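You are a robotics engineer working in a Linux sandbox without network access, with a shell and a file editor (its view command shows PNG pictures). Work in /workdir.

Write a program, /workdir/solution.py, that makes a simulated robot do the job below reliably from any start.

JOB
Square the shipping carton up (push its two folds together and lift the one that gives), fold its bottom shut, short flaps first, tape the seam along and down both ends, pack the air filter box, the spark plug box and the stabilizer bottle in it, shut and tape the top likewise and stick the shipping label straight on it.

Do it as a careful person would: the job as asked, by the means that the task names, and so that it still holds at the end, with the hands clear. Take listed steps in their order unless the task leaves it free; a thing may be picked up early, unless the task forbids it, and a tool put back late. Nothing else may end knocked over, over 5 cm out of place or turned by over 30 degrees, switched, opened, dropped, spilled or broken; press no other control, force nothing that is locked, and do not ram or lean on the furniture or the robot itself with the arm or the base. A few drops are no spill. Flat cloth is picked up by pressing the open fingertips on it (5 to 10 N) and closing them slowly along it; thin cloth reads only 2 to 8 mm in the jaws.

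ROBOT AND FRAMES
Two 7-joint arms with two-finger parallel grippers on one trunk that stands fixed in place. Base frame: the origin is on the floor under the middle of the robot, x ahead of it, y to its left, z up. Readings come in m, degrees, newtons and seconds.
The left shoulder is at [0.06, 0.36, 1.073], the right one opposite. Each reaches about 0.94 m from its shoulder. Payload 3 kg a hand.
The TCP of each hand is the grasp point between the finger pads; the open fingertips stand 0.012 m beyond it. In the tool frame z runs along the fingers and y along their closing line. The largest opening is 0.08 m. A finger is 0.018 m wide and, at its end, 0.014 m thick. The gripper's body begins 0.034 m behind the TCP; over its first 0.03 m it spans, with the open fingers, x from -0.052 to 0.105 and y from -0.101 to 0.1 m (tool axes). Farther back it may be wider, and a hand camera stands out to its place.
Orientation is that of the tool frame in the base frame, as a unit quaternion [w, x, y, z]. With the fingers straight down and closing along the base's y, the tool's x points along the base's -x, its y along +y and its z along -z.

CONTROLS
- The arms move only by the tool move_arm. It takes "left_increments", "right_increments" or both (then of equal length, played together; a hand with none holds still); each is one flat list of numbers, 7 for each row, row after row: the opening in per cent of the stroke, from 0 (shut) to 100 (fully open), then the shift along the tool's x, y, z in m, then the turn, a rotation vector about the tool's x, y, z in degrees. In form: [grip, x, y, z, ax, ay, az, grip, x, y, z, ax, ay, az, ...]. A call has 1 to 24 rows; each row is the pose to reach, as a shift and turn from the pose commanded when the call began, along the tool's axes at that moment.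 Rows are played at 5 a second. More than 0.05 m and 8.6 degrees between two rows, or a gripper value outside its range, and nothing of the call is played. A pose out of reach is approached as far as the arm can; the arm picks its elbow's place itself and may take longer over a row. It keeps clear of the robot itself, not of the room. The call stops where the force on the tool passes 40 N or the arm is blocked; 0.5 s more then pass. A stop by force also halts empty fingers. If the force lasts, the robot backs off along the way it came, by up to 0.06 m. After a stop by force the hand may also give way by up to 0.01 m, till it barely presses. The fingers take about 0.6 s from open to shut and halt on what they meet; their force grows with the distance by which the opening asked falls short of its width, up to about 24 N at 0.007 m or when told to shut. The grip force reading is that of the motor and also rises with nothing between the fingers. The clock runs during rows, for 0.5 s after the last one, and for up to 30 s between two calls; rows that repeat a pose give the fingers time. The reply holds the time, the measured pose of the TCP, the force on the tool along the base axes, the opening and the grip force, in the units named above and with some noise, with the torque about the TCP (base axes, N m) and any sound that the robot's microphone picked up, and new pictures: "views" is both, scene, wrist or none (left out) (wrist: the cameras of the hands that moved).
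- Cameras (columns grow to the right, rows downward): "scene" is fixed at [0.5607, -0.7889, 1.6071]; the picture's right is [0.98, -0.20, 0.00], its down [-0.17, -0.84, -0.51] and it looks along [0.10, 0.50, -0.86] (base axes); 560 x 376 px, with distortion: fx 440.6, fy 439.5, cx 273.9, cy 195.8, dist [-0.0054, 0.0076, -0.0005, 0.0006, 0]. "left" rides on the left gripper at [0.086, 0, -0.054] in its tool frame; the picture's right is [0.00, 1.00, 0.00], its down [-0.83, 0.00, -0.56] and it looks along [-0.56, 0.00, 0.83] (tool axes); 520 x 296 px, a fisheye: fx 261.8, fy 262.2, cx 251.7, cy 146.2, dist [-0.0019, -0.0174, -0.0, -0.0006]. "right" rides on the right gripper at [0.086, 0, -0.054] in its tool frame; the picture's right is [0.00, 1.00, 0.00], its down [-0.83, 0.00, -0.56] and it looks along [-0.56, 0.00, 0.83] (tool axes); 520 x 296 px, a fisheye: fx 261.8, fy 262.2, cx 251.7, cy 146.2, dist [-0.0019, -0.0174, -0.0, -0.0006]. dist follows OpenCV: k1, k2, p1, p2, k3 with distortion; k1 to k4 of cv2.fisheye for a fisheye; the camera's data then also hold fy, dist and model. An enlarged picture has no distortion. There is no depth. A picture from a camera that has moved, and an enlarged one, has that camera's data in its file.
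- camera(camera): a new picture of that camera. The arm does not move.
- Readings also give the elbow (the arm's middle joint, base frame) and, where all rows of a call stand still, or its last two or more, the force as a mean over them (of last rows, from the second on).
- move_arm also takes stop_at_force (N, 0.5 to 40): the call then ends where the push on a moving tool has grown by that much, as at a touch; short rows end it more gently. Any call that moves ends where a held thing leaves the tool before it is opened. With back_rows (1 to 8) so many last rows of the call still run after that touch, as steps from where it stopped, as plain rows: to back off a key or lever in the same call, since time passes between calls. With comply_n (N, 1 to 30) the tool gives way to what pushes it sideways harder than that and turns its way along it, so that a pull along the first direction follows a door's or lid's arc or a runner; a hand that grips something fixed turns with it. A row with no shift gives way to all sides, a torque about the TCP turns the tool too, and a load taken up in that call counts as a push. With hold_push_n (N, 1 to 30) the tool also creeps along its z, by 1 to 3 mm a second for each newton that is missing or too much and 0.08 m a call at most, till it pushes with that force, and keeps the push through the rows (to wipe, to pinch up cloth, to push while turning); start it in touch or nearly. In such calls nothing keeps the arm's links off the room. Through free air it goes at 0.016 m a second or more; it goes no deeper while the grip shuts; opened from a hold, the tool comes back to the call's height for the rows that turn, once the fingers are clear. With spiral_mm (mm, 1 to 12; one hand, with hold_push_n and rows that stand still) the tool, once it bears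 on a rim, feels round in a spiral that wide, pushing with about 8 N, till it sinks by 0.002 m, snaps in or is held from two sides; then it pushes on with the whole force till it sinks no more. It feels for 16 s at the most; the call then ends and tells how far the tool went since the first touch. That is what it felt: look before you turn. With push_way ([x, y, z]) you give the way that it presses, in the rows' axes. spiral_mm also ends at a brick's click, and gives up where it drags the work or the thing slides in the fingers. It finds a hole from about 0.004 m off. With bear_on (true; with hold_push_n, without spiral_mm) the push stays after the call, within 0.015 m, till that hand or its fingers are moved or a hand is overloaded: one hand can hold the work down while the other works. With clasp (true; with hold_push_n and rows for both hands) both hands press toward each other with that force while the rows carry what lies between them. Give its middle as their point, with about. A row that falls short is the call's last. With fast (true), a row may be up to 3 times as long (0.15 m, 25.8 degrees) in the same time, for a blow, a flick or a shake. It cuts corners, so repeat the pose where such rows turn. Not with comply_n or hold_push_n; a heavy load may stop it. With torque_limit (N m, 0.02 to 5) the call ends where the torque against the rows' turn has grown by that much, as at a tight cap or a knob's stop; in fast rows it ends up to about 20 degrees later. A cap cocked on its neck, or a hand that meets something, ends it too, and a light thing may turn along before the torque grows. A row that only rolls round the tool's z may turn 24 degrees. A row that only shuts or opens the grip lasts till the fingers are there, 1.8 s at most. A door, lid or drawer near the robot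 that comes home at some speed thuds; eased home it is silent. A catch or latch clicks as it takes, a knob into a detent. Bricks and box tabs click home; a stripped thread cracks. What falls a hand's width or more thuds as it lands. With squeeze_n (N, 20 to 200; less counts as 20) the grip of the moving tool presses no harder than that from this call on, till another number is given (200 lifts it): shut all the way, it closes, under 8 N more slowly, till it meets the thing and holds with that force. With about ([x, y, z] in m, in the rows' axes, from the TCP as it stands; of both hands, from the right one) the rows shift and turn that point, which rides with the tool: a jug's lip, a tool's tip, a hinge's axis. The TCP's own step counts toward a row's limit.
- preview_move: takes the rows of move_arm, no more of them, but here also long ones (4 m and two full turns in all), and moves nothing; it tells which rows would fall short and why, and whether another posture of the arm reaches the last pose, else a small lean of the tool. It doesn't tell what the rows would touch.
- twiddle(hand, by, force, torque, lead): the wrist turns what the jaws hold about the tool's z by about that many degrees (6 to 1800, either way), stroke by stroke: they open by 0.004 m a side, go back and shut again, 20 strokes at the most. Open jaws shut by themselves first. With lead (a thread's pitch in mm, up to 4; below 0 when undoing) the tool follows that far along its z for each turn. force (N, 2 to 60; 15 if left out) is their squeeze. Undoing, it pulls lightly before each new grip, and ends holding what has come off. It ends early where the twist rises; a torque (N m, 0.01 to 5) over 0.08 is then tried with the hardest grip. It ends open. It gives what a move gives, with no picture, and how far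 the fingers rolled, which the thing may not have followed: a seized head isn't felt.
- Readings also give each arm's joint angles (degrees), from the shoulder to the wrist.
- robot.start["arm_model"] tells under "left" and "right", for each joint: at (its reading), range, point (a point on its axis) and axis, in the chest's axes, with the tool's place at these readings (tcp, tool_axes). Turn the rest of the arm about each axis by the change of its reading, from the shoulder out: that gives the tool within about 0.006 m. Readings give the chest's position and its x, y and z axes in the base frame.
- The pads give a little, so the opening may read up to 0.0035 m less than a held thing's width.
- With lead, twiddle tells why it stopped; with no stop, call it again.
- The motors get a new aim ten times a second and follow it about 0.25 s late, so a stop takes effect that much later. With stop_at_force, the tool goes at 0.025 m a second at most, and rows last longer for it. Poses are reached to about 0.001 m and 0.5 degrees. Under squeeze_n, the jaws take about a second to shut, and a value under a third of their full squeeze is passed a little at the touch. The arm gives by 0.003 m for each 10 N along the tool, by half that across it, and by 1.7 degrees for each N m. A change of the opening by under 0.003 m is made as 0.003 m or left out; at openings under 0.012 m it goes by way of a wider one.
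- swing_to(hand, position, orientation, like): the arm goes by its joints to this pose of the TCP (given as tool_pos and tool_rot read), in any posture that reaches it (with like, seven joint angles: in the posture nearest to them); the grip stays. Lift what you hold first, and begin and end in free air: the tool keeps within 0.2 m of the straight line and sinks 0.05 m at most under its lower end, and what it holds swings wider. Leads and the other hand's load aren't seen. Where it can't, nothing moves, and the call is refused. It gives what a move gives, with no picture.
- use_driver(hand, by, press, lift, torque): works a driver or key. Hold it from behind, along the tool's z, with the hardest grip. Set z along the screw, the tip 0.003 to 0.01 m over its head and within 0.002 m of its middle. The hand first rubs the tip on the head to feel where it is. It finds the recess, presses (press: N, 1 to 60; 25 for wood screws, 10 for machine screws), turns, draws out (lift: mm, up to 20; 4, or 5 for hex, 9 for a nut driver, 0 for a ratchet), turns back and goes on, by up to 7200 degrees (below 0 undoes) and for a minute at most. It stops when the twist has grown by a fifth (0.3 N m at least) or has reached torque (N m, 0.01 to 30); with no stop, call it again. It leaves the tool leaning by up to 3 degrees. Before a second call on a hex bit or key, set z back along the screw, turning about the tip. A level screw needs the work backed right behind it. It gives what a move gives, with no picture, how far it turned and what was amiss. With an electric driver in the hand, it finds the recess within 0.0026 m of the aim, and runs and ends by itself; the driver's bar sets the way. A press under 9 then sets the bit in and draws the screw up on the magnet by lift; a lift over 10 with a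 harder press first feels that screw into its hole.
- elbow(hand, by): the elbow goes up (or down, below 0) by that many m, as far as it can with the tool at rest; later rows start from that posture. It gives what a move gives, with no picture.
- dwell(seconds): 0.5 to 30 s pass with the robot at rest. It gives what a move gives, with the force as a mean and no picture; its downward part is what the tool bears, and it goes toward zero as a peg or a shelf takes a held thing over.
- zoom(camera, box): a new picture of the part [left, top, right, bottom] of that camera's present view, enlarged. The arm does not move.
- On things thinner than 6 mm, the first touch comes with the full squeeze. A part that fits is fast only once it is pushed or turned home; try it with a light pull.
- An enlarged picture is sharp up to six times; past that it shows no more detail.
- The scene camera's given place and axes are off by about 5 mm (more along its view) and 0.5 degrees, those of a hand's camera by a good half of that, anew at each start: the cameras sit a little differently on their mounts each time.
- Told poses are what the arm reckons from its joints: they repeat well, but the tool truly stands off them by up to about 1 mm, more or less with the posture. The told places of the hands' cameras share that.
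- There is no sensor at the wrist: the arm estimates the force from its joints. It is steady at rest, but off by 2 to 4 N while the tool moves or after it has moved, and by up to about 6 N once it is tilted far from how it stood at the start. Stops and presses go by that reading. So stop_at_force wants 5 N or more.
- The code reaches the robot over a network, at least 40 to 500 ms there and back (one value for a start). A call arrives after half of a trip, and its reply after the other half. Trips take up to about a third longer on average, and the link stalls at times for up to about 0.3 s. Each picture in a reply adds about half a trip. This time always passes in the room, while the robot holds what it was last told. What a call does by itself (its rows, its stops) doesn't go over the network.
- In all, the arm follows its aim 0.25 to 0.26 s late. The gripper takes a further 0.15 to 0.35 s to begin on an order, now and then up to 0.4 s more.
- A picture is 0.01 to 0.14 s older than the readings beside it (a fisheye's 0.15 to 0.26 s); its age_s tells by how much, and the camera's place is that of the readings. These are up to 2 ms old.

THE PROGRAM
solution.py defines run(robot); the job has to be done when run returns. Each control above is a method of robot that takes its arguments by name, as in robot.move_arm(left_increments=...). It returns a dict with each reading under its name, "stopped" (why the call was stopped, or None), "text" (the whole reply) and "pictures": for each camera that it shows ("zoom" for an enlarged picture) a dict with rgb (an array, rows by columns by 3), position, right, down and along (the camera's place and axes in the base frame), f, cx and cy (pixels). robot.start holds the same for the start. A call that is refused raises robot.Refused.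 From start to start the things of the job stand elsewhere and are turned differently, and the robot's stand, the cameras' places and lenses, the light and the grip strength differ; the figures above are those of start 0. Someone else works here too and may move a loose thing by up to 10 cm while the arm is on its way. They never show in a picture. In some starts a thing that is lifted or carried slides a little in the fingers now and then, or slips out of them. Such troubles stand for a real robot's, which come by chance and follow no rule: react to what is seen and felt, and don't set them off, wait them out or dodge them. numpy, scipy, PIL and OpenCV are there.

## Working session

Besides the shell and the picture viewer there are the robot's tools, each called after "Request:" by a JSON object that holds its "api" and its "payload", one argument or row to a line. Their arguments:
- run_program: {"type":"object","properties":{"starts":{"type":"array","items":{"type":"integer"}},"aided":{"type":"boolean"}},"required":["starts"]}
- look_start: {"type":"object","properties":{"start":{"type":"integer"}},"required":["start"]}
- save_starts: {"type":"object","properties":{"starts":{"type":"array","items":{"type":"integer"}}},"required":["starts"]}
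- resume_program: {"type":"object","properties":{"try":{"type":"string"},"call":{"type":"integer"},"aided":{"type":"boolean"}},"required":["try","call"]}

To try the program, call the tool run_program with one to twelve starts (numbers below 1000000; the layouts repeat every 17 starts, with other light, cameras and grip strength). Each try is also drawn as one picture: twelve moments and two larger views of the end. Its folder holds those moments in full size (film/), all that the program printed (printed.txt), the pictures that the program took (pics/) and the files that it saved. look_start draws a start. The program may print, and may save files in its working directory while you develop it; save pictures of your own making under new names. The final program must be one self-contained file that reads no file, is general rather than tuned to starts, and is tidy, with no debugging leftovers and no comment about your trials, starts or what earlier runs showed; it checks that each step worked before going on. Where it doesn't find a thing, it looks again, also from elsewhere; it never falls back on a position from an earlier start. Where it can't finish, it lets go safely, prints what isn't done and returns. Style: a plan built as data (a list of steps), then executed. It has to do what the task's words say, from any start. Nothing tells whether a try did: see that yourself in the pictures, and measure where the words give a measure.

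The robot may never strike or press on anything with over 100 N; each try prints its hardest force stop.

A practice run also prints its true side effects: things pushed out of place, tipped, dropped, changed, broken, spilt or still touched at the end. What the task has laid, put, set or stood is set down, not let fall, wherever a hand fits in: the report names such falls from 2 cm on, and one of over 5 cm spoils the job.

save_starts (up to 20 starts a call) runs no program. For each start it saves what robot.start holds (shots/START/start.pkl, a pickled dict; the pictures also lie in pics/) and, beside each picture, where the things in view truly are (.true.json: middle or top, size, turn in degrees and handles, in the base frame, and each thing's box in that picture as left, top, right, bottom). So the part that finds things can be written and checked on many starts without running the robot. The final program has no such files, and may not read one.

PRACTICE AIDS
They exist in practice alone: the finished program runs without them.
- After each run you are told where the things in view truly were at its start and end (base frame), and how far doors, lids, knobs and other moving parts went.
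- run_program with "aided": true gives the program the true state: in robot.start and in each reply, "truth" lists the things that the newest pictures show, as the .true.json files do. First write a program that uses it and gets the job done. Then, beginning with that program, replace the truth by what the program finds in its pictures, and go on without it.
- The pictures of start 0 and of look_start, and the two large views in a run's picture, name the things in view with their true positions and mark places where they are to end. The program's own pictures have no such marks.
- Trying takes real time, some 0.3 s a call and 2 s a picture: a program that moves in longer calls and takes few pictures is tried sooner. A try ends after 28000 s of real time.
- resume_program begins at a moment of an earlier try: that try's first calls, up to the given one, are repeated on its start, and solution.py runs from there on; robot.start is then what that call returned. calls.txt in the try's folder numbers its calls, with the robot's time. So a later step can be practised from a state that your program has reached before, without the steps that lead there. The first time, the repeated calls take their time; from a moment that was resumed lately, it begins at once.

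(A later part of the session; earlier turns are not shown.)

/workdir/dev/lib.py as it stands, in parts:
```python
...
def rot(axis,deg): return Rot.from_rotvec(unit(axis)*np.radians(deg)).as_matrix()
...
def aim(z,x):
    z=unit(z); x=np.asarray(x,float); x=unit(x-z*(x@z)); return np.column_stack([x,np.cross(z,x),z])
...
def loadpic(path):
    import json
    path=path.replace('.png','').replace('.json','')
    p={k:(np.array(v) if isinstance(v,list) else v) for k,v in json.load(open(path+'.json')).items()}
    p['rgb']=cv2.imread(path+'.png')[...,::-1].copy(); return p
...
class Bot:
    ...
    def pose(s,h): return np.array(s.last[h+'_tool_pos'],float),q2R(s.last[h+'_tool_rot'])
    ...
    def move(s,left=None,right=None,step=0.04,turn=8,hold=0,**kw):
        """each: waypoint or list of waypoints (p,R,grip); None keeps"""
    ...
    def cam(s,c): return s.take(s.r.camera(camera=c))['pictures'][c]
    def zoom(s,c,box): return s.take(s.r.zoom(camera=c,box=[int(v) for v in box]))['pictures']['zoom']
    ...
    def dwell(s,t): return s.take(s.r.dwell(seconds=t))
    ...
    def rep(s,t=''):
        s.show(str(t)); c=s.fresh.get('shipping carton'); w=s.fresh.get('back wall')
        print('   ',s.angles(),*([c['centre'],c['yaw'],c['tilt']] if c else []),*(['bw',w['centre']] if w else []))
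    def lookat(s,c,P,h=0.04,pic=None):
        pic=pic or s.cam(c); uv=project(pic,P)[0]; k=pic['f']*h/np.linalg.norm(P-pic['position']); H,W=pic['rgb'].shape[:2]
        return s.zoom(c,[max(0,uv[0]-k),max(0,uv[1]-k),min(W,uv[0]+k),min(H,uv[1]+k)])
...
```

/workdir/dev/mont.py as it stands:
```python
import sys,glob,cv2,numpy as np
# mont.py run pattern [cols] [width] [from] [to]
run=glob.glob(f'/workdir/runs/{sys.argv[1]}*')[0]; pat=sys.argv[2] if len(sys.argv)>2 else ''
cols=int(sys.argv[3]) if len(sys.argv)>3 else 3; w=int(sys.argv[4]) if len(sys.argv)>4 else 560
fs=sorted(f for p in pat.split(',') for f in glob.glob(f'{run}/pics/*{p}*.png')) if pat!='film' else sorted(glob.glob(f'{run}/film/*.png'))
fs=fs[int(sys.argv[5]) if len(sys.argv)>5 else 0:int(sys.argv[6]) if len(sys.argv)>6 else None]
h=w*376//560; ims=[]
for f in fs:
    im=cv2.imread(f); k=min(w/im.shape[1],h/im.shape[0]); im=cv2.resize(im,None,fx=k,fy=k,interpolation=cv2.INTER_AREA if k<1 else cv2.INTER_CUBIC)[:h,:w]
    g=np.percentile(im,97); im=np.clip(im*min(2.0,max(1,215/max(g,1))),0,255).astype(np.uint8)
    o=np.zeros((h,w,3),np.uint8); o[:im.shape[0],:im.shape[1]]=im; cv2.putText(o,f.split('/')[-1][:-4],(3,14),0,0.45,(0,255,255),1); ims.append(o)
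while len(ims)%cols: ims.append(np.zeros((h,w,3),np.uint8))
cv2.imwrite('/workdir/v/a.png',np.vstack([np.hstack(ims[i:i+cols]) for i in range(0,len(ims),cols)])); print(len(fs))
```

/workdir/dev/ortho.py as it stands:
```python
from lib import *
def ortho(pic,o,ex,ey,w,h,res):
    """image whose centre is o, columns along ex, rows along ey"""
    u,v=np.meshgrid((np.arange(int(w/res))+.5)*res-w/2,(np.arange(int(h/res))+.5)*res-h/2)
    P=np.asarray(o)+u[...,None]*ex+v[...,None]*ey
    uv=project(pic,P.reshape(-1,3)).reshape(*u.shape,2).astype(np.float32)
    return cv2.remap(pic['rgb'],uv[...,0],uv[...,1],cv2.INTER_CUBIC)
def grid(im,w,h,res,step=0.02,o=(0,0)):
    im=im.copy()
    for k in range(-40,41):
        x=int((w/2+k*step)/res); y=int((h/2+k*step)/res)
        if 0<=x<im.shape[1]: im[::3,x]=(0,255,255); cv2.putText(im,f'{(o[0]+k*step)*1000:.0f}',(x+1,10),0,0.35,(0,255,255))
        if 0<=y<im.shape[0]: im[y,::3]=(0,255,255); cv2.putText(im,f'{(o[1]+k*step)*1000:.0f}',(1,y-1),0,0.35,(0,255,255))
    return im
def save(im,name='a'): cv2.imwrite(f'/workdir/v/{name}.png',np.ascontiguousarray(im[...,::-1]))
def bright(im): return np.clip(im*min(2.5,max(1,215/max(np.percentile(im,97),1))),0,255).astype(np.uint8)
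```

Request:
{"api": "resume_program", "payload": {
  "try": "013_start16",
  "call": 7,
  "aided": true
}}

```text
start 16: the program ran to its end; ended at 72 s after 22 calls; force stops 0; side effects: pk carton left bottom is still touched; pk gun is still touched; picture: runs/016_start16/film.png
truly, at the start (base frame, m): shipping carton middle [0.71, -0.23, 0.742], turned -90.0 degrees; air filter box middle [0.631, 0.077, 0.756], turned -9.0 degrees; shipping carton inside top [0.665, -0.23, 0.818], turned -90.0 degrees; spark plug box middle [0.626, -0.032, 0.753], turned -31.0 degrees; stabilizer bottle middle [0.76, 0.157, 0.779], turned -172.0 degrees; shipping label middle [0.85, 0.025, 0.815], turned -90.0 degrees; shipping carton back bottom flap middle [0.621, -0.38, 0.751], turned to 0.0 degrees (shut 90.0, open 0.0); shipping carton right bottom flap middle [0.625, -0.415, 0.744], turned to -0.0 degrees (shut 90.0, open 0.0); shipping carton front bottom flap middle [0.621, -0.23, 0.742], turned to 0.0 degrees (shut 90.0, open 0.0); shipping carton left bottom flap middle [0.625, -0.195, 0.748], turned to 0.0 degrees (shut 90.0, open 0.0); shipping carton back wall middle [0.71, -0.38, 0.751], turned to 178.0 degrees (shut 90.0, open 0.0); shipping carton right wall middle [0.71, -0.415, 0.744], turned to 2.0 degrees (shut 90.0, open 0.0); pawl block middle [0.69, 0.515, 0.748], turned -90.0 degrees; label feeder middle [0.876, 0.025, 0.777], turned -90.0 degrees; shipping carton left wall middle [0.71, -0.195, 0.748], turned to 2.0 degrees (shut 90.0, open 0.0); scrap tray middle [0.83, 0.485, 0.755], turned -90.0 degrees
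truly, at the end (base frame, m): shipping carton middle [0.71, -0.231, 0.742], turned -90.0 degrees; air filter box middle [0.631, 0.077, 0.756], turned -9.0 degrees; shipping carton inside top [0.666, -0.231, 0.819], turned -90.0 degrees; spark plug box middle [0.626, -0.032, 0.753], turned -31.0 degrees; stabilizer bottle middle [0.76, 0.157, 0.779], turned -172.0 degrees; shipping label middle [0.85, 0.025, 0.815], turned -90.0 degrees; shipping carton left bottom flap middle [0.625, -0.196, 0.748], turned to 0.4 degrees (shut 90.0, open 0.0); red tape gun middle [0.824, -0.468, 0.957], turned 158.0 degrees; shipping carton front bottom flap middle [0.622, -0.231, 0.742], turned to -0.0 degrees (shut 90.0, open 0.0); shipping carton left wall middle [0.71, -0.196, 0.748], turned to 2.0 degrees (shut 90.0, open 0.0); shipping carton left top flap middle [0.795, -0.196, 0.748], turned to 0.0 degrees (shut 90.0, open 0.0); shipping carton front top flap middle [0.799, -0.231, 0.742], turned to 0.0 degrees (shut 90.0, open 0.0); shipping carton back bottom flap middle [0.621, -0.381, 0.751], turned to 0.0 degrees (shut 90.0, open 0.0); shipping carton back wall middle [0.71, -0.381, 0.751], turned to 178.0 degrees (shut 90.0, open 0.0); shipping carton back top flap middle [0.799, -0.381, 0.751], turned to 0.1 degrees (shut 90.0, open 0.0); shipping carton right bottom flap middle [0.625, -0.416, 0.744], turned to -0.0 degrees (shut 90.0, open 0.0)
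truly, parts that move: shipping carton back bottom flap turns from 90 (shut) to 0 (open) degrees: 0 at the start, 0 to 0 on the way, 0 at the end; shipping carton right bottom flap turns from 90 (shut) to 0 (open) degrees: -0 at the start, -0 to -0 on the way, -0 at the end; shipping carton front bottom flap turns from 90 (shut) to 0 (open) degrees: 0 at the start, 0 to 0 on the way, -0 at the end; shipping carton left bottom flap turns from 90 (shut) to 0 (open) degrees: 0 at the start, 0 to 0.4 on the way, 0.4 at the end; shipping carton back wall turns from 90 (shut) to 0 (open) degrees: 178 at the start, 178 to 178 on the way, 178 at the end; shipping carton right wall turns from 90 (shut) to 0 (open) degrees: 2 at the start, 2 to 2 on the way, 2 at the end; shipping carton left wall turns from 90 (shut) to 0 (open) degrees: 2 at the start, 2 to 2 on the way, 2 at the end; shipping carton back top flap turns from 90 (shut) to 0 (open) degrees: 0 at the start, 0 to 0.1 on the way, 0.1 at the end
l [ 0.6208 -0.1404  0.7621] e7/0 F[-0.4  0.8 10.8] g0.0 | r [ 0.7084 -0.3995  0.9388] e4/1 F[-1.6  2.2 12.5] g22.1
    tq [-0.99  0.24 -0.18] Ft 2.5 []
roll t=34.5 | l [ 0.6208 -0.1404  0.762 ] e7/0 F[-0.4  0.7 10.9] g0.0 | r [ 0.6572 -0.3702  0.9382] e4/1 F[-0.2 -0.7 10.2] g21.8
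    tq [-0.88 -0.04 -0.18] Ft -0.2 []
lift t=37.2 | l [ 0.6208 -0.1404  0.762 ] e7/0 F[-0.9  1.1 11.3] g0.0 | r [ 0.6386 -0.3604  0.9932] e1/0 F[-3.   0.3  1. ] g22.1
    tq [-0.28  0.55 -0.51] Ft 2.7 []
('pre', -55) t=39.6 | l [ 0.6208 -0.1404  0.762 ] e7/0 F[-0.7  0.9 11.2] g0.0 | r [ 0.6477 -0.3653  0.9109] e1/1 F[-2.4 -0.2  1.8] g22.1
    tq [-0.52  0.54 -0.24] Ft 2.0 []
press t=42.1 | l [ 0.6208 -0.1405  0.762 ] e7/0 F[-0.6  0.8 11. ] g0.0 | r [ 0.6476 -0.3651  0.8944] e2/1 F[-1.8  1.8  7.7] g21.8
    tq [-0.87 -0.03 -0.23] Ft 2.5 []
roll t=45.6 | l [ 0.6209 -0.1405  0.762 ] e7/0 F[-0.4  0.7 11. ] g0.0 | r [ 0.5955 -0.3351  0.8946] e2/1 F[-1.5  1.1  5.3] g21.8
    tq [-0.67  0.07 -0.29] Ft 1.8 []
lift t=48.3 | l [ 0.6209 -0.1405  0.762 ] e7/0 F[-0.6  0.8 11. ] g0.0 | r [ 0.5783 -0.3251  0.9513] e1/0 F[-3.2  0.   3.7] g22.1
    tq [-0.63  0.7  -0.34] Ft 2.8 []
('pre', 30) t=52.3 | l [ 0.6209 -0.1405  0.762 ] e7/0 F[-0.9  1.1 11.2] g0.0 | r [ 0.8672 -0.4914  0.9143] e1/0 F[-0.8  1.6  2.9] g22.1
    tq [-0.82  0.38 -0.31] Ft 1.5 []
press t=54.8 | l [ 0.6209 -0.1405  0.7621] e7/0 F[-0.2  0.5 10.7] g0.0 | r [ 0.8688 -0.4921  0.9027] e6/1 F[ 1.  -1.4 15.8] g21.8
    tq [-0.54  1.3  -0.25] Ft -1.6 []
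roll t=58.3 | l [ 0.6209 -0.1405  0.7621] e7/0 F[ 0.5 -0.2 10.1] g0.0 | r [ 0.8168 -0.4624  0.9029] e6/1 F[ 2.4 -1.5 13. ] g21.8
    tq [-0.27  0.81 -0.08] Ft -2.8 []
lift t=61.0 | l [ 0.6209 -0.1405  0.762 ] e7/0 F[-0.6  0.8 11. ] g0.0 | r [ 0.7984 -0.452   0.9548] e0/0 F[-0.7  1.8  2.5] g22.1
    tq [-0.82  0.29 -0.27] Ft 1.5 []
('pre', 0) t=63.4 | l [ 0.6209 -0.1406  0.762 ] e7/0 F[-1.2  1.2 11.6] g0.0 | r [ 0.7401 -0.4185  0.9587] e1/1 F[-2.   0.6  2. ] g22.1
    tq [-0.66  0.43 -0.32] Ft 2.0 []
press t=65.8 | l [ 0.6209 -0.1406  0.7621] e7/0 F[ 0.1  0.1 10.5] g0.0 | r [ 0.7416 -0.4182  0.9468] e7/0 F[-1.3 -0.4 15.3] g22.1
    tq [-0.68  0.86 -0.23] Ft 0.9 []
roll t=69.3 | l [ 0.621  -0.1406  0.7621] e7/0 F[ 0.4 -0.4 10.1] g0.0 | r [ 0.7926 -0.4476  0.9461] e6/1 F[-1.5  0.1 16.8] g22.1
    tq [-0.58  1.12 -0.15] Ft 1.3 []
lift t=72.0 | l [ 0.621  -0.1406  0.762 ] e7/0 F[-0.3  0.5 10.9] g0.0 | r [ 0.8098 -0.4591  0.9983] e0/0 F[0.2 0.6 1. ] g22.1
    tq [-0.62  0.44 -0.19] Ft 0.1 []
```

```bash
cd /workdir && python3 dev/mont.py 016 zoom 2 700
```

```text
5
```

View /workdir/v/a.png

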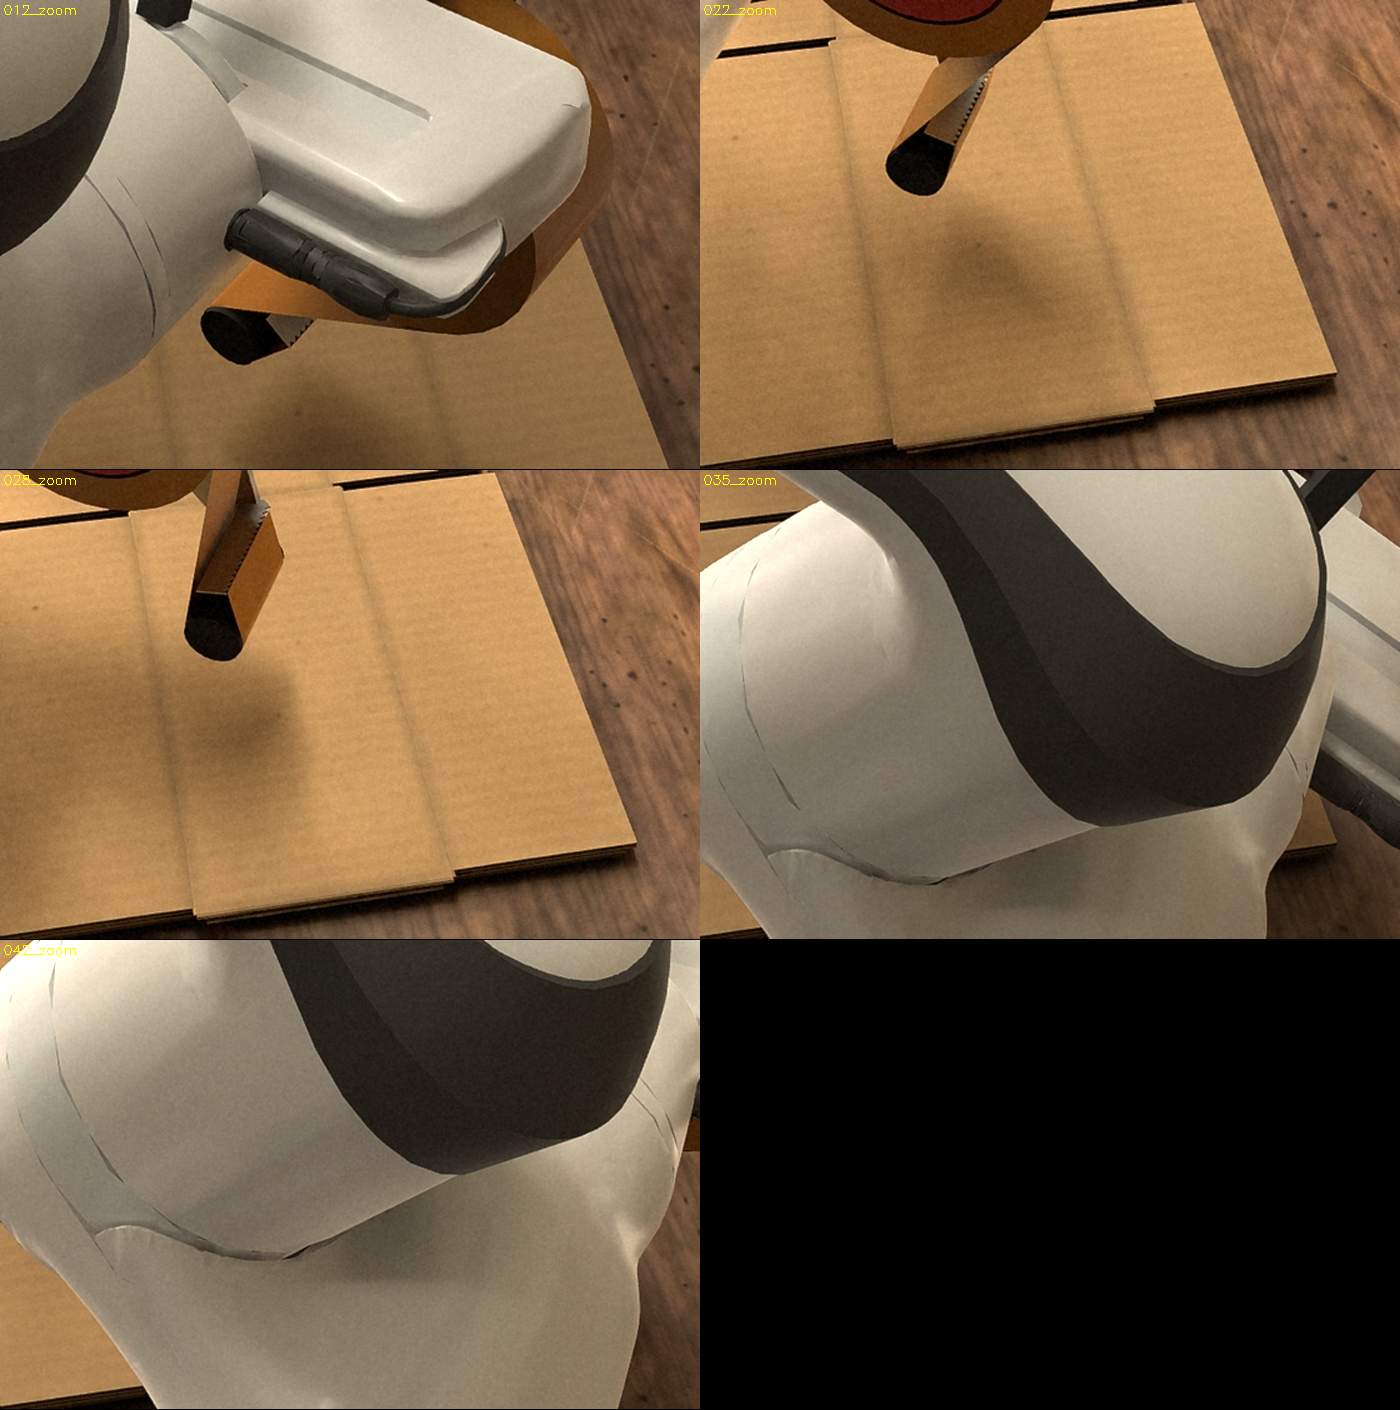

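```bash
cd /workdir && cat > solution.py <<'E'
import sys,time; sys.path.insert(0,'/workdir/dev')
from lib import *
def run(robot):
    b=Bot(robot)
    a=rot(Z,-93)@X; n=np.cross(Z,a); C=np.array([0.665,-0.193,0.74]); A=C-0.11*a; F=C+0.26*a; B=C+0.11*a
    RR=lambda l: rot(n,-l*np.sign(np.cross(n,-Z)@a))@aim(-Z,-a)
    RL=lambda l: rot(n,l*np.sign(np.cross(n,-Z)@a))@aim(-Z,a)
    E=np.array([0.009,0,0.0123])
    def at(p,R): return (p-R@E,R,60)
    R=RR(12)
    def cfg(t,s=0.05,r0=0.15):
        r=np.radians(t); w=a*np.cos(r)+Z*np.sin(r)
        return at(B+s*a+0.0035*Z+r0*w-0.006*Z,R)
    b.cmd['right']=cfg(90)[:2]; b.grip={'left':60,'right':60}
    p,RLq=b.cmd['left']
    b.move(left=[(p-0.03*a+0.02*Z,RLq),(p-0.12*a+0.15*Z,RL(40))],step=0.03,views='scene'); b.rep('left away')
    for t in(100,110,120,130,140,150):
        b.move(right=cfg(t),step=0.008,hold=2,views='scene'); b.rep(t)
    for t in(130,110,90,70):
        p,_,_=cfg(t); b.move(right=(p+0.02*Z+0.03*a,R),step=0.015,hold=2,views='scene'); b.rep(t)
    b.move(right=(p+0.1*Z+0.08*a,R),step=0.015,hold=2,views='scene'); b.rep('free')
    b.dwell(10); b.cam('scene'); b.rep('later')
E
```

```text
(no output)
```

Request:
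{"api": "resume_program", "payload": {
  "try": "011_start14",
  "call": 16,
  "aided": true
}}

```text
start 14: the program ran to its end; ended at 61 s after 14 calls; force stops 1, the hardest at 52 N; side effects: none; picture: runs/017_start14/film.png
truly, at the start (base frame, m): shipping carton middle [0.665, -0.193, 0.742], turned -93.0 degrees; air filter box middle [0.626, 0.103, 0.756], turned 55.0 degrees; shipping carton inside top [0.62, -0.191, 0.818], turned -93.0 degrees; spark plug box middle [0.751, 0.049, 0.753], turned 20.0 degrees; stabilizer bottle middle [0.834, 0.151, 0.779], turned 73.0 degrees; shipping label middle [0.865, 0.033, 0.815], turned -108.0 degrees; shipping carton back bottom flap middle [0.568, -0.338, 0.751], turned to 0.0 degrees (shut 90.0, open 0.0); shipping carton front bottom flap middle [0.576, -0.189, 0.742], turned to 0.0 degrees (shut 90.0, open 0.0); shipping carton left bottom flap middle [0.581, -0.154, 0.748], turned to 0.0 degrees (shut 90.0, open 0.0); shipping carton back wall middle [0.657, -0.343, 0.751], turned to 178.0 degrees (shut 90.0, open 0.0); shipping carton right bottom flap middle [0.571, -0.374, 0.744], turned to -0.0 degrees (shut 90.0, open 0.0); shipping carton left wall middle [0.666, -0.158, 0.748], turned to 2.0 degrees (shut 90.0, open 0.0); shipping carton right wall middle [0.655, -0.378, 0.744], turned to 2.0 degrees (shut 90.0, open 0.0); shipping carton back top flap middle [0.746, -0.347, 0.751], turned to 0.0 degrees (shut 90.0, open 0.0); shipping carton front top flap middle [0.753, -0.198, 0.742], turned to 0.0 degrees (shut 90.0, open 0.0); shipping carton left top flap middle [0.751, -0.162, 0.748], turned to 0.0 degrees (shut 90.0, open 0.0)
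truly, at the end (base frame, m): shipping carton middle [0.655, -0.257, 0.742], turned -92.0 degrees; air filter box middle [0.626, 0.103, 0.756], turned 55.0 degrees; spark plug box middle [0.751, 0.049, 0.753], turned 20.0 degrees; stabilizer bottle middle [0.834, 0.151, 0.779], turned 73.0 degrees; shipping label middle [0.865, 0.033, 0.815], turned -108.0 degrees; shipping carton left wall middle [0.66, -0.149, 0.819], turned to 87.0 degrees (shut 90.0, open 0.0); shipping carton left top flap middle [0.745, -0.153, 0.819], turned to 0.0 degrees (shut 90.0, open 0.0); shipping carton right wall middle [0.65, -0.372, 0.819], turned to 87.0 degrees (shut 90.0, open 0.0); shipping carton left bottom flap middle [0.575, -0.145, 0.819], turned to 0.0 degrees (shut 90.0, open 0.0); shipping carton right top flap middle [0.735, -0.376, 0.818], turned to -0.0 degrees (shut 90.0, open 0.0); shipping carton right bottom flap middle [0.565, -0.369, 0.818], turned to -0.0 degrees (shut 90.0, open 0.0); shipping carton back wall middle [0.655, -0.264, 0.895], turned to 93.0 degrees (shut 90.0, open 0.0); shipping carton back top flap middle [0.744, -0.268, 0.895], turned to 0.1 degrees (shut 90.0, open 0.0); shipping carton back bottom flap middle [0.566, -0.261, 0.895], turned to 0.1 degrees (shut 90.0, open 0.0); label feeder middle [0.889, 0.025, 0.777], turned -108.0 degrees; red tape gun middle [0.797, -0.508, 0.769], turned 1.0 degrees
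truly, parts that move: shipping carton back bottom flap turns from 90 (shut) to 0 (open) degrees: 0 at the start, 0 to 0.1 on the way, 0.1 at the end; shipping carton front bottom flap turns from 90 (shut) to 0 (open) degrees: 0 at the start, 0 to 0.1 on the way, 0.1 at the end; shipping carton left bottom flap turns from 90 (shut) to 0 (open) degrees: 0 at the start, 0 to 0 on the way, 0 at the end; shipping carton back wall turns from 90 (shut) to 0 (open) degrees: 178 at the start, 45 to 178 on the way, 93 at the end; shipping carton right bottom flap turns from 90 (shut) to 0 (open) degrees: -0 at the start, -0 to -0 on the way, -0 at the end; shipping carton left wall turns from 90 (shut) to 0 (open) degrees: 2 at the start, 2 to 135 on the way, 87 at the end; shipping carton right wall turns from 90 (shut) to 0 (open) degrees: 2 at the start, 2 to 135 on the way, 87 at the end; shipping carton back top flap turns from 90 (shut) to 0 (open) degrees: 0 at the start, 0 to 0.1 on the way, 0.1 at the end
0
    bbf=0 btf=0 bw=58 fbf=0 lbf=0 ltf=0 lw=122 rbf=-0 rtf=-0 rw=122 [0.662, -0.245, 0.742] -93.0 0 bw [0.666, -0.166, 0.873]
130 t=37.9 | l [0.6754 0.0017 0.9316] e2/0 F[ 0.9  1.4 -0.2] g48.0 | r [ 0.6616 -0.2678  0.8633] e1/0 F[ 0.5 -0.2  1.7] g48.0
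    bbf=0 btf=0 bw=45 fbf=0 lbf=0 ltf=0 lw=135 rbf=-0 rtf=-0 rw=135 [0.661, -0.252, 0.742] -93.0 0 bw [0.666, -0.147, 0.852]
140 t=39.7 | l [0.6748 0.0018 0.9321] e2/0 F[ 0.8  1.5 -0.2] g48.0 | r [ 0.667  -0.2545  0.8624] e20/0 F[-0.3 -8.3 33. ] g48.0
    bbf=0 btf=0 bw=45 fbf=0 lbf=0 ltf=0 lw=135 rbf=-0 rtf=-0 rw=135 [0.664, -0.239, 0.742] -93.0 0 bw [0.669, -0.133, 0.851]
150 t=40.6 | l [0.6755 0.0027 0.9319] e1/0 F[1.4 1.6 0.9] g48.0 | r [ 0.6682 -0.2538  0.8629] e0/0 F[-0.4  0.   4.4] g48.0 STOP stopped in row 2 (right hand): the force on the tool passed its limit at 52 N (the readings are from after the stop); the commanded pose is now the measured one
    bbf=0 btf=0 bw=45 fbf=0 lbf=0 ltf=0 lw=135 rbf=-0 rtf=-0 rw=135 [0.664, -0.238, 0.742] -92.0 0 bw [0.669, -0.132, 0.851]
130 t=42.4 | l [0.6753 0.0019 0.9317] e2/0 F[0.8 1.6 1.5] g48.0 | r [ 0.6586 -0.2983  0.8822] e1/0 F[1.1 2.  2.1] g47.9
    bbf=0 btf=0 bw=57 fbf=0 lbf=0 ltf=0 lw=123 rbf=-0 rtf=-0 rw=123 [0.656, -0.257, 0.742] -92.0 0 bw [0.659, -0.176, 0.871]
110 t=44.2 | l [0.6753 0.0017 0.9317] e2/0 F[0.5 1.8 2.1] g48.0 | r [ 0.6559 -0.3439  0.9082] e2/0 F[0.4 1.4 1. ] g48.0
    bbf=0 btf=0 bw=81 fbf=0 lbf=0 ltf=0 lw=99 rbf=-0 rtf=-0 rw=99 [0.655, -0.257, 0.742] -92.0 0 bw [0.656, -0.233, 0.894]
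90 t=46.0 | l [0.6753 0.0018 0.9316] e2/0 F[0.6 1.8 2.1] g48.0 | r [ 0.653  -0.3943  0.9165] e2/0 F[0.3 0.3 0.6] g48.0
    bbf=0 btf=0 bw=93 fbf=0 lbf=0 ltf=0 lw=87 rbf=-0 rtf=-0 rw=87 [0.655, -0.257, 0.742] -92.0 0 bw [0.655, -0.264, 0.895]
70 t=47.8 | l [0.6753 0.0018 0.9317] e2/0 F[0.6 1.8 2.1] g48.0 | r [ 0.6505 -0.446   0.9078] e2/0 F[ 0.5  1.1 -0.6] g48.0
    bbf=0 btf=0 bw=93 fbf=0 lbf=0 ltf=0 lw=87 rbf=-0 rtf=-0 rw=87 [0.655, -0.257, 0.742] -92.0 0 bw [0.655, -0.264, 0.895]
free t=50.3 | l [0.6753 0.0018 0.9317] e2/0 F[0.6 1.8 2. ] g48.0 | r [ 0.6475 -0.4956  0.988 ] e2/0 F[-0.4  1.4  0.4] g48.0
    bbf=0 btf=0 bw=93 fbf=0 lbf=0 ltf=0 lw=87 rbf=-0 rw=87 [0.655, -0.257, 0.742] -92.0 0 bw [0.655, -0.264, 0.895]
later t=60.9 | l [0.6753 0.0019 0.9317] e2/0 F[0.6 1.8 1.9] g48.0 | r [ 0.6475 -0.4955  0.9879] e2/0 F[-0.4  1.3  0.4] g48.0
    bbf=0 btf=0 bw=93 fbf=0 lbf=0 ltf=0 lw=87 rbf=-0 rw=87 [0.655, -0.257, 0.742] -92.0 0 bw [0.655, -0.264, 0.895]
```

```bash
cd /workdir
cat runs/013_start16/printed.txt; cat runs/017_start14/calls.txt | tail -16; cat runs/017_start14/printed.txt | head -12; python3 - <<'E'
import pickle
s=pickle.load(open('/workdir/shots/14/start.pkl','rb'))
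print(s.keys()); print(s['arm_model']['right']); print(s['text'])
E
```

```text
 t=5.3 | l [0.6548 0.2397 1.0566] e0/0 F[ 0.4 -1.1  0. ] g80.1 | r [ 0.7011 -0.6737  0.7689] e0/0 F[ 0.4 -0.3  2.7] g48.1
[0.03 0.2  0.24]
 t=7.7 | l [0.6548 0.2397 1.0566] e0/0 F[ 0.4 -1.   0. ] g80.1 | r [ 0.701  -0.6737  0.7689] e0/0 F[-0.9 -0.5  2.2] g22.1
42.2
 t=11.2 | l [0.6549 0.2397 1.0566] e0/0 F[ 1.3 -1.8  0.7] g80.1 | r [ 0.7009 -0.6739  0.9188] e1/0 F[-0.2  0.1 -4.2] g22.1
[-0.07  0.34  0.07] {'name': 'red tape gun', 'centre': [0.739, -0.65, 0.919], 'size': [0.307, 0.125, 0.058], 'yaw': 10.0, 'tilt': 0, 'foot_top_z': [0.889, 0.949], 'handles': [[0.65, -0.683, 0.919]]}
 t=19.2 | l [0.6549 0.2397 1.0566] e0/0 F[-0.1 -1.9 -0.3] g80.1 | r [ 0.7199 -0.4202  1.    ] e0/0 F[-2.6 -0.9  1.5] g22.1
[-22.   24.9   2.6 117.5 110.1  74.2  34.3] [-0.43  0.48 -0.27] {'name': 'red tape gun', 'centre': [0.732, -0.432, 0.959], 'size': [0.307, 0.125, 0.058], 'yaw': 25.0, 'tilt': 91, 'foot_top_z': [0.805, 1.113], 'handles': [[0.719, -0.421, 1.052]]}
15 24.8 s move_arm
16 28.5 s move_arm
17 30.7 s move_arm
18 32.5 s move_arm
19 34.3 s move_arm
20 36.1 s move_arm
21 37.9 s move_arm
22 39.7 s move_arm
23 40.6 s move_arm
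24 42.4 s move_arm
25 44.2 s move_arm
26 46.0 s move_arm
27 47.8 s move_arm
28 50.3 s move_arm
29 60.9 s dwell
30 60.9 s camera
left away t=30.7 | l [0.6749 0.0031 0.9314] e1/0 F[ 1.6  1.5 -0.2] g48.0 | r [ 0.6574 -0.3647  0.9042] e7/0 F[ 1.  -1.1 11. ] g47.9
    bbf=0 btf=0 bw=89 fbf=0 lbf=0 ltf=0 lw=91 rbf=-0 rtf=-0 rw=91 [0.662, -0.245, 0.742] -93.0 0 bw [0.662, -0.243, 0.895]
100 t=32.5 | l [0.6752 0.0018 0.9317] e2/0 F[ 1.2  1.3 -0.4] g48.0 | r [ 0.6589 -0.338   0.9024] e7/0 F[ 0.9  1.  12.4] g47.9
    bbf=0 btf=0 bw=79 fbf=0 lbf=0 ltf=0 lw=101 rbf=-0 rtf=-0 rw=101 [0.662, -0.245, 0.742] -93.0 0 bw [0.663, -0.216, 0.893]
110 t=34.3 | l [0.6753 0.0019 0.9317] e2/0 F[ 1.2  1.3 -0.3] g48.0 | r [ 0.6605 -0.3113  0.8951] e7/0 F[ 2.9  3.2 10.4] g47.9
    bbf=0 btf=0 bw=68 fbf=0 lbf=0 ltf=0 lw=112 rbf=-0 rtf=-0 rw=112 [0.662, -0.245, 0.742] -93.0 0 bw [0.664, -0.19, 0.885]
120 t=36.1 | l [0.6753 0.0019 0.9317] e2/0 F[ 1.2  1.3 -0.3] g48.0 | r [ 0.6617 -0.2869  0.8834] e7/0 F[ 1.7  4.4 10.2] g48.0
    bbf=0 btf=0 bw=58 fbf=0 lbf=0 ltf=0 lw=122 rbf=-0 rtf=-0 rw=122 [0.662, -0.245, 0.742] -93.0 0 bw [0.666, -0.166, 0.873]
130 t=37.9 | l [0.6754 0.0017 0.9316] e2/0 F[ 0.9  1.4 -0.2] g48.0 | r [ 0.6616 -0.2678  0.8633] e1/0 F[ 0.5 -0.2  1.7] g48.0
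    bbf=0 btf=0 bw=45 fbf=0 lbf=0 ltf=0 lw=135 rbf=-0 rtf=-0 rw=135 [0.661, -0.252, 0.742] -93.0 0 bw [0.666, -0.147, 0.852]
140 t=39.7 | l [0.6748 0.0018 0.9321] e2/0 F[ 0.8  1.5 -0.2] g48.0 | r [ 0.667  -0.2545  0.8624] e20/0 F[-0.3 -8.3 33. ] g48.0
    bbf=0 btf=0 bw=45 fbf=0 lbf=0 ltf=0 lw=135 rbf=-0 rtf=-0 rw=135 [0.664, -0.239, 0.742] -93.0 0 bw [0.669, -0.133, 0.851]
dict_keys(['stopped', 'text', 'clock', 'left_tool_pos', 'left_tool_rot', 'left_ft_force', 'left_ft_torque', 'left_finger_gap', 'left_grasp_force', 'left_joint angles', 'left_elbow', 'right_tool_pos', 'right_tool_rot', 'right_ft_force', 'right_ft_torque', 'right_finger_gap', 'right_grasp_force', 'right_joint angles', 'right_elbow', 'chest position', 'chest axes', 'pictures', 'arm_model'])
{'at': [5.76, -4.33, 5.18, 123.43, 0.45, 60.84, 10.77], 'range': [[-164.0, 164.0], [-99.0, 99.0], [-164.0, 164.0], [6.0, 174.0], [-164.0, 164.0], [-33.0, 179.0], [-209.0, 119.0]], 'point': [[0.06, -0.36, 0.0], [0.06, -0.36, 0.0], [0.0363, -0.3624, 0.3151], [0.117, -0.3468, 0.3213], [0.486, -0.2763, 0.2066], [0.486, -0.2763, 0.2066], [0.5725, -0.2599, 0.0996]], 'axis': [[0.0, 0.0, 1.0], [-0.1004, 0.9949, 0.0], [-0.0751, -0.0076, 0.9971], [-0.1896, 0.9818, -0.0068], [0.8584, 0.1624, -0.4865], [-0.1858, 0.9826, 0.0001], [0.0008, 0.0002, -1.0]], 'slides': [False, False, False, False, False, False, False], 'tcp': [0.5726, -0.2599, -0.0004], 'tool_axes': [[-1.0, 0.001, -0.0008], [0.001, 1.0, 0.0002], [0.0008, 0.0002, -1.0]]}
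clock: 0.0
left_tool_pos: [0.5951, 0.2361, 1.1002]
left_tool_rot: [0.0, 0.001, 1.0, 0.0]
left_ft_force: [0.0, 0.0, 0.0]
left_ft_torque: [0.0, 0.0, 0.0]
left_finger_gap: 0.08
left_grasp_force: 0.1
left_joint angles: [5.6, -1.0, 7.4, 115.3, 0.1, 65.6, 12.9]
left_elbow: [0.1348, 0.342, 1.39]
right_tool_pos: [0.5725, -0.2601, 1.0727]
right_tool_rot: [0.0, 0.001, 1.0, 0.0]
right_ft_force: [0.0, 0.0, 0.0]
right_ft_torque: [0.0, 0.0, 0.0]
right_finger_gap: 0.08
right_grasp_force: 0.1
right_joint angles: [5.8, -4.3, 5.2, 123.4, 0.5, 60.8, 10.8]
right_elbow: [0.1171, -0.3468, 1.3939]
chest position: [0.0002, 0.0001, 1.0731]
chest axes: [[1.0, -0.0004, 0.0], [0.0004, 1.0, 0.0], [0.0, 0.0, 1.0]]
```

```bash
cd /workdir && cat > solution.py <<'E'
import sys,time; sys.path.insert(0,'/workdir/dev')
from lib import *
def run(robot):
    b=Bot(robot)
    # the two hands look at each other
    P=np.array([0.55,0.05,1.10])
    Rr=aim([0,1,-0.25],[0,0,1]); 
    b.move(right=([0.55,-0.30,1.04],Rr,100),left=(P,aim(-Z,-X),100),hold=2)
    b.cam('right'); 
    def shot():
        pic=b.cam('right'); b.lookat('right',b.pose('left')[0]-0.06*b.pose('left')[1][:,2],0.13,pic)
    b.move(right=([0.55,-0.30,1.04],aim([0,1,0.55],[0,0,1]),100),hold=2); shot()
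    b.move(left=(P,aim(-Z,-Y),100),hold=2); shot()
    b.move(left=(P,aim(-Y,-Z),100),hold=2); shot()
    b.move(left=(P,aim(-Y,-Z),0),hold=4); shot()
    b.move(left=(P,aim(-Z,-X),100),hold=2)
    b.move(left=(P,aim(-Z,Y),30),hold=2); shot()
E
```

```text
(no output)
```

Request:
{"api": "run_program", "payload": {
  "starts": [14]
}}

```text
start 14: the program ran to its end; ended at 24 s after 18 calls; force stops 0; side effects: none; picture: runs/018_start14/film.png
truly, at the start (base frame, m): shipping carton middle [0.665, -0.193, 0.742], turned -93.0 degrees; air filter box middle [0.626, 0.103, 0.756], turned 55.0 degrees; shipping carton inside top [0.62, -0.191, 0.818], turned -93.0 degrees; spark plug box middle [0.751, 0.049, 0.753], turned 20.0 degrees; stabilizer bottle middle [0.834, 0.151, 0.779], turned 73.0 degrees; shipping label middle [0.865, 0.033, 0.815], turned -108.0 degrees; shipping carton back bottom flap middle [0.568, -0.338, 0.751], turned to 0.0 degrees (shut 90.0, open 0.0); shipping carton front bottom flap middle [0.576, -0.189, 0.742], turned to 0.0 degrees (shut 90.0, open 0.0); shipping carton left bottom flap middle [0.581, -0.154, 0.748], turned to 0.0 degrees (shut 90.0, open 0.0); shipping carton back wall middle [0.657, -0.343, 0.751], turned to 178.0 degrees (shut 90.0, open 0.0); shipping carton right bottom flap middle [0.571, -0.374, 0.744], turned to -0.0 degrees (shut 90.0, open 0.0); shipping carton left wall middle [0.666, -0.158, 0.748], turned to 2.0 degrees (shut 90.0, open 0.0); shipping carton right wall middle [0.655, -0.378, 0.744], turned to 2.0 degrees (shut 90.0, open 0.0); shipping carton back top flap middle [0.746, -0.347, 0.751], turned to 0.0 degrees (shut 90.0, open 0.0); shipping carton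 front top flap middle [0.753, -0.198, 0.742], turned to 0.0 degrees (shut 90.0, open 0.0); shipping carton left top flap middle [0.751, -0.162, 0.748], turned to 0.0 degrees (shut 90.0, open 0.0)
truly, at the end (base frame, m): shipping carton middle [0.665, -0.193, 0.742], turned -93.0 degrees; air filter box middle [0.626, 0.103, 0.756], turned 55.0 degrees; shipping carton inside top [0.62, -0.191, 0.818], turned -93.0 degrees; spark plug box middle [0.751, 0.049, 0.753], turned 20.0 degrees; stabilizer bottle middle [0.834, 0.151, 0.779], turned 73.0 degrees; shipping label middle [0.865, 0.033, 0.815], turned -108.0 degrees; shipping carton back bottom flap middle [0.568, -0.338, 0.751], turned to 0.0 degrees (shut 90.0, open 0.0); shipping carton back wall middle [0.657, -0.343, 0.751], turned to 178.0 degrees (shut 90.0, open 0.0); shipping carton front bottom flap middle [0.576, -0.189, 0.742], turned to 0.0 degrees (shut 90.0, open 0.0); shipping carton left bottom flap middle [0.581, -0.154, 0.748], turned to 0.0 degrees (shut 90.0, open 0.0); shipping carton left wall middle [0.666, -0.158, 0.748], turned to 2.0 degrees (shut 90.0, open 0.0); shipping carton back top flap middle [0.746, -0.347, 0.751], turned to 0.0 degrees (shut 90.0, open 0.0); shipping carton front top flap middle [0.753, -0.198, 0.742], turned to 0.0 degrees (shut 90.0, open 0.0); shipping carton left top flap middle [0.751, -0.162, 0.748], turned to 0.0 degrees (shut 90.0, open 0.0); red tape gun middle [0.797, -0.508, 0.769], turned 1.0 degrees
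truly, parts that move: shipping carton back bottom flap turns from 90 (shut) to 0 (open) degrees: 0 at the start, 0 to 0 on the way, 0 at the end; shipping carton front bottom flap turns from 90 (shut) to 0 (open) degrees: 0 at the start, 0 to 0 on the way, 0 at the end; shipping carton left bottom flap turns from 90 (shut) to 0 (open) degrees: 0 at the start, 0 to 0 on the way, 0 at the end; shipping carton back wall turns from 90 (shut) to 0 (open) degrees: 178 at the start, 178 to 178 on the way, 178 at the end; shipping carton right bottom flap turns from 90 (shut) to 0 (open) degrees: -0 at the start, -0 to -0 on the way, -0 at the end; shipping carton left wall turns from 90 (shut) to 0 (open) degrees: 2 at the start, 2 to 2 on the way, 2 at the end; shipping carton right wall turns from 90 (shut) to 0 (open) degrees: 2 at the start, 2 to 2 on the way, 2 at the end; shipping carton back top flap turns from 90 (shut) to 0 (open) degrees: 0 at the start, 0 to 0 on the way, 0 at the end
  resync left [ 0.0006  0.0003 -0.0006] 53.5 clock: 14.3
  resync left [-0.0003 -0.0002 -0.0008] 131.5 clock: 15.7
```

```bash
cd /workdir && python3 - <<'E'
import sys; sys.path.insert(0,'dev')
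from ortho import *
import glob
fs=sorted(glob.glob('runs/018_start14/pics/*zoom.png')); print(fs)
P=np.array([0.55,0.05,1.10])
ims=[]
for f,(o,ex,ey) in zip(fs[:3],[(P,X,-Z),(P,X,-Z),(P+0.04*Y,X,-Z)]):
    p=loadpic(f); im=ortho(p,o+ (0.05*Z if len(ims)<2 else 0),ex,ey,0.28,0.24,0.0005); ims.append(grid(bright(im),0.28,0.24,0.0005,0.02,(0,-0.05 if len(ims)<2 else 0)))
save(np.hstack(ims))
E
```

```text
['runs/018_start14/pics/006_zoom.png', 'runs/018_start14/pics/010_zoom.png', 'runs/018_start14/pics/013_zoom.png', 'runs/018_start14/pics/016_zoom.png', 'runs/018_start14/pics/021_zoom.png']
```

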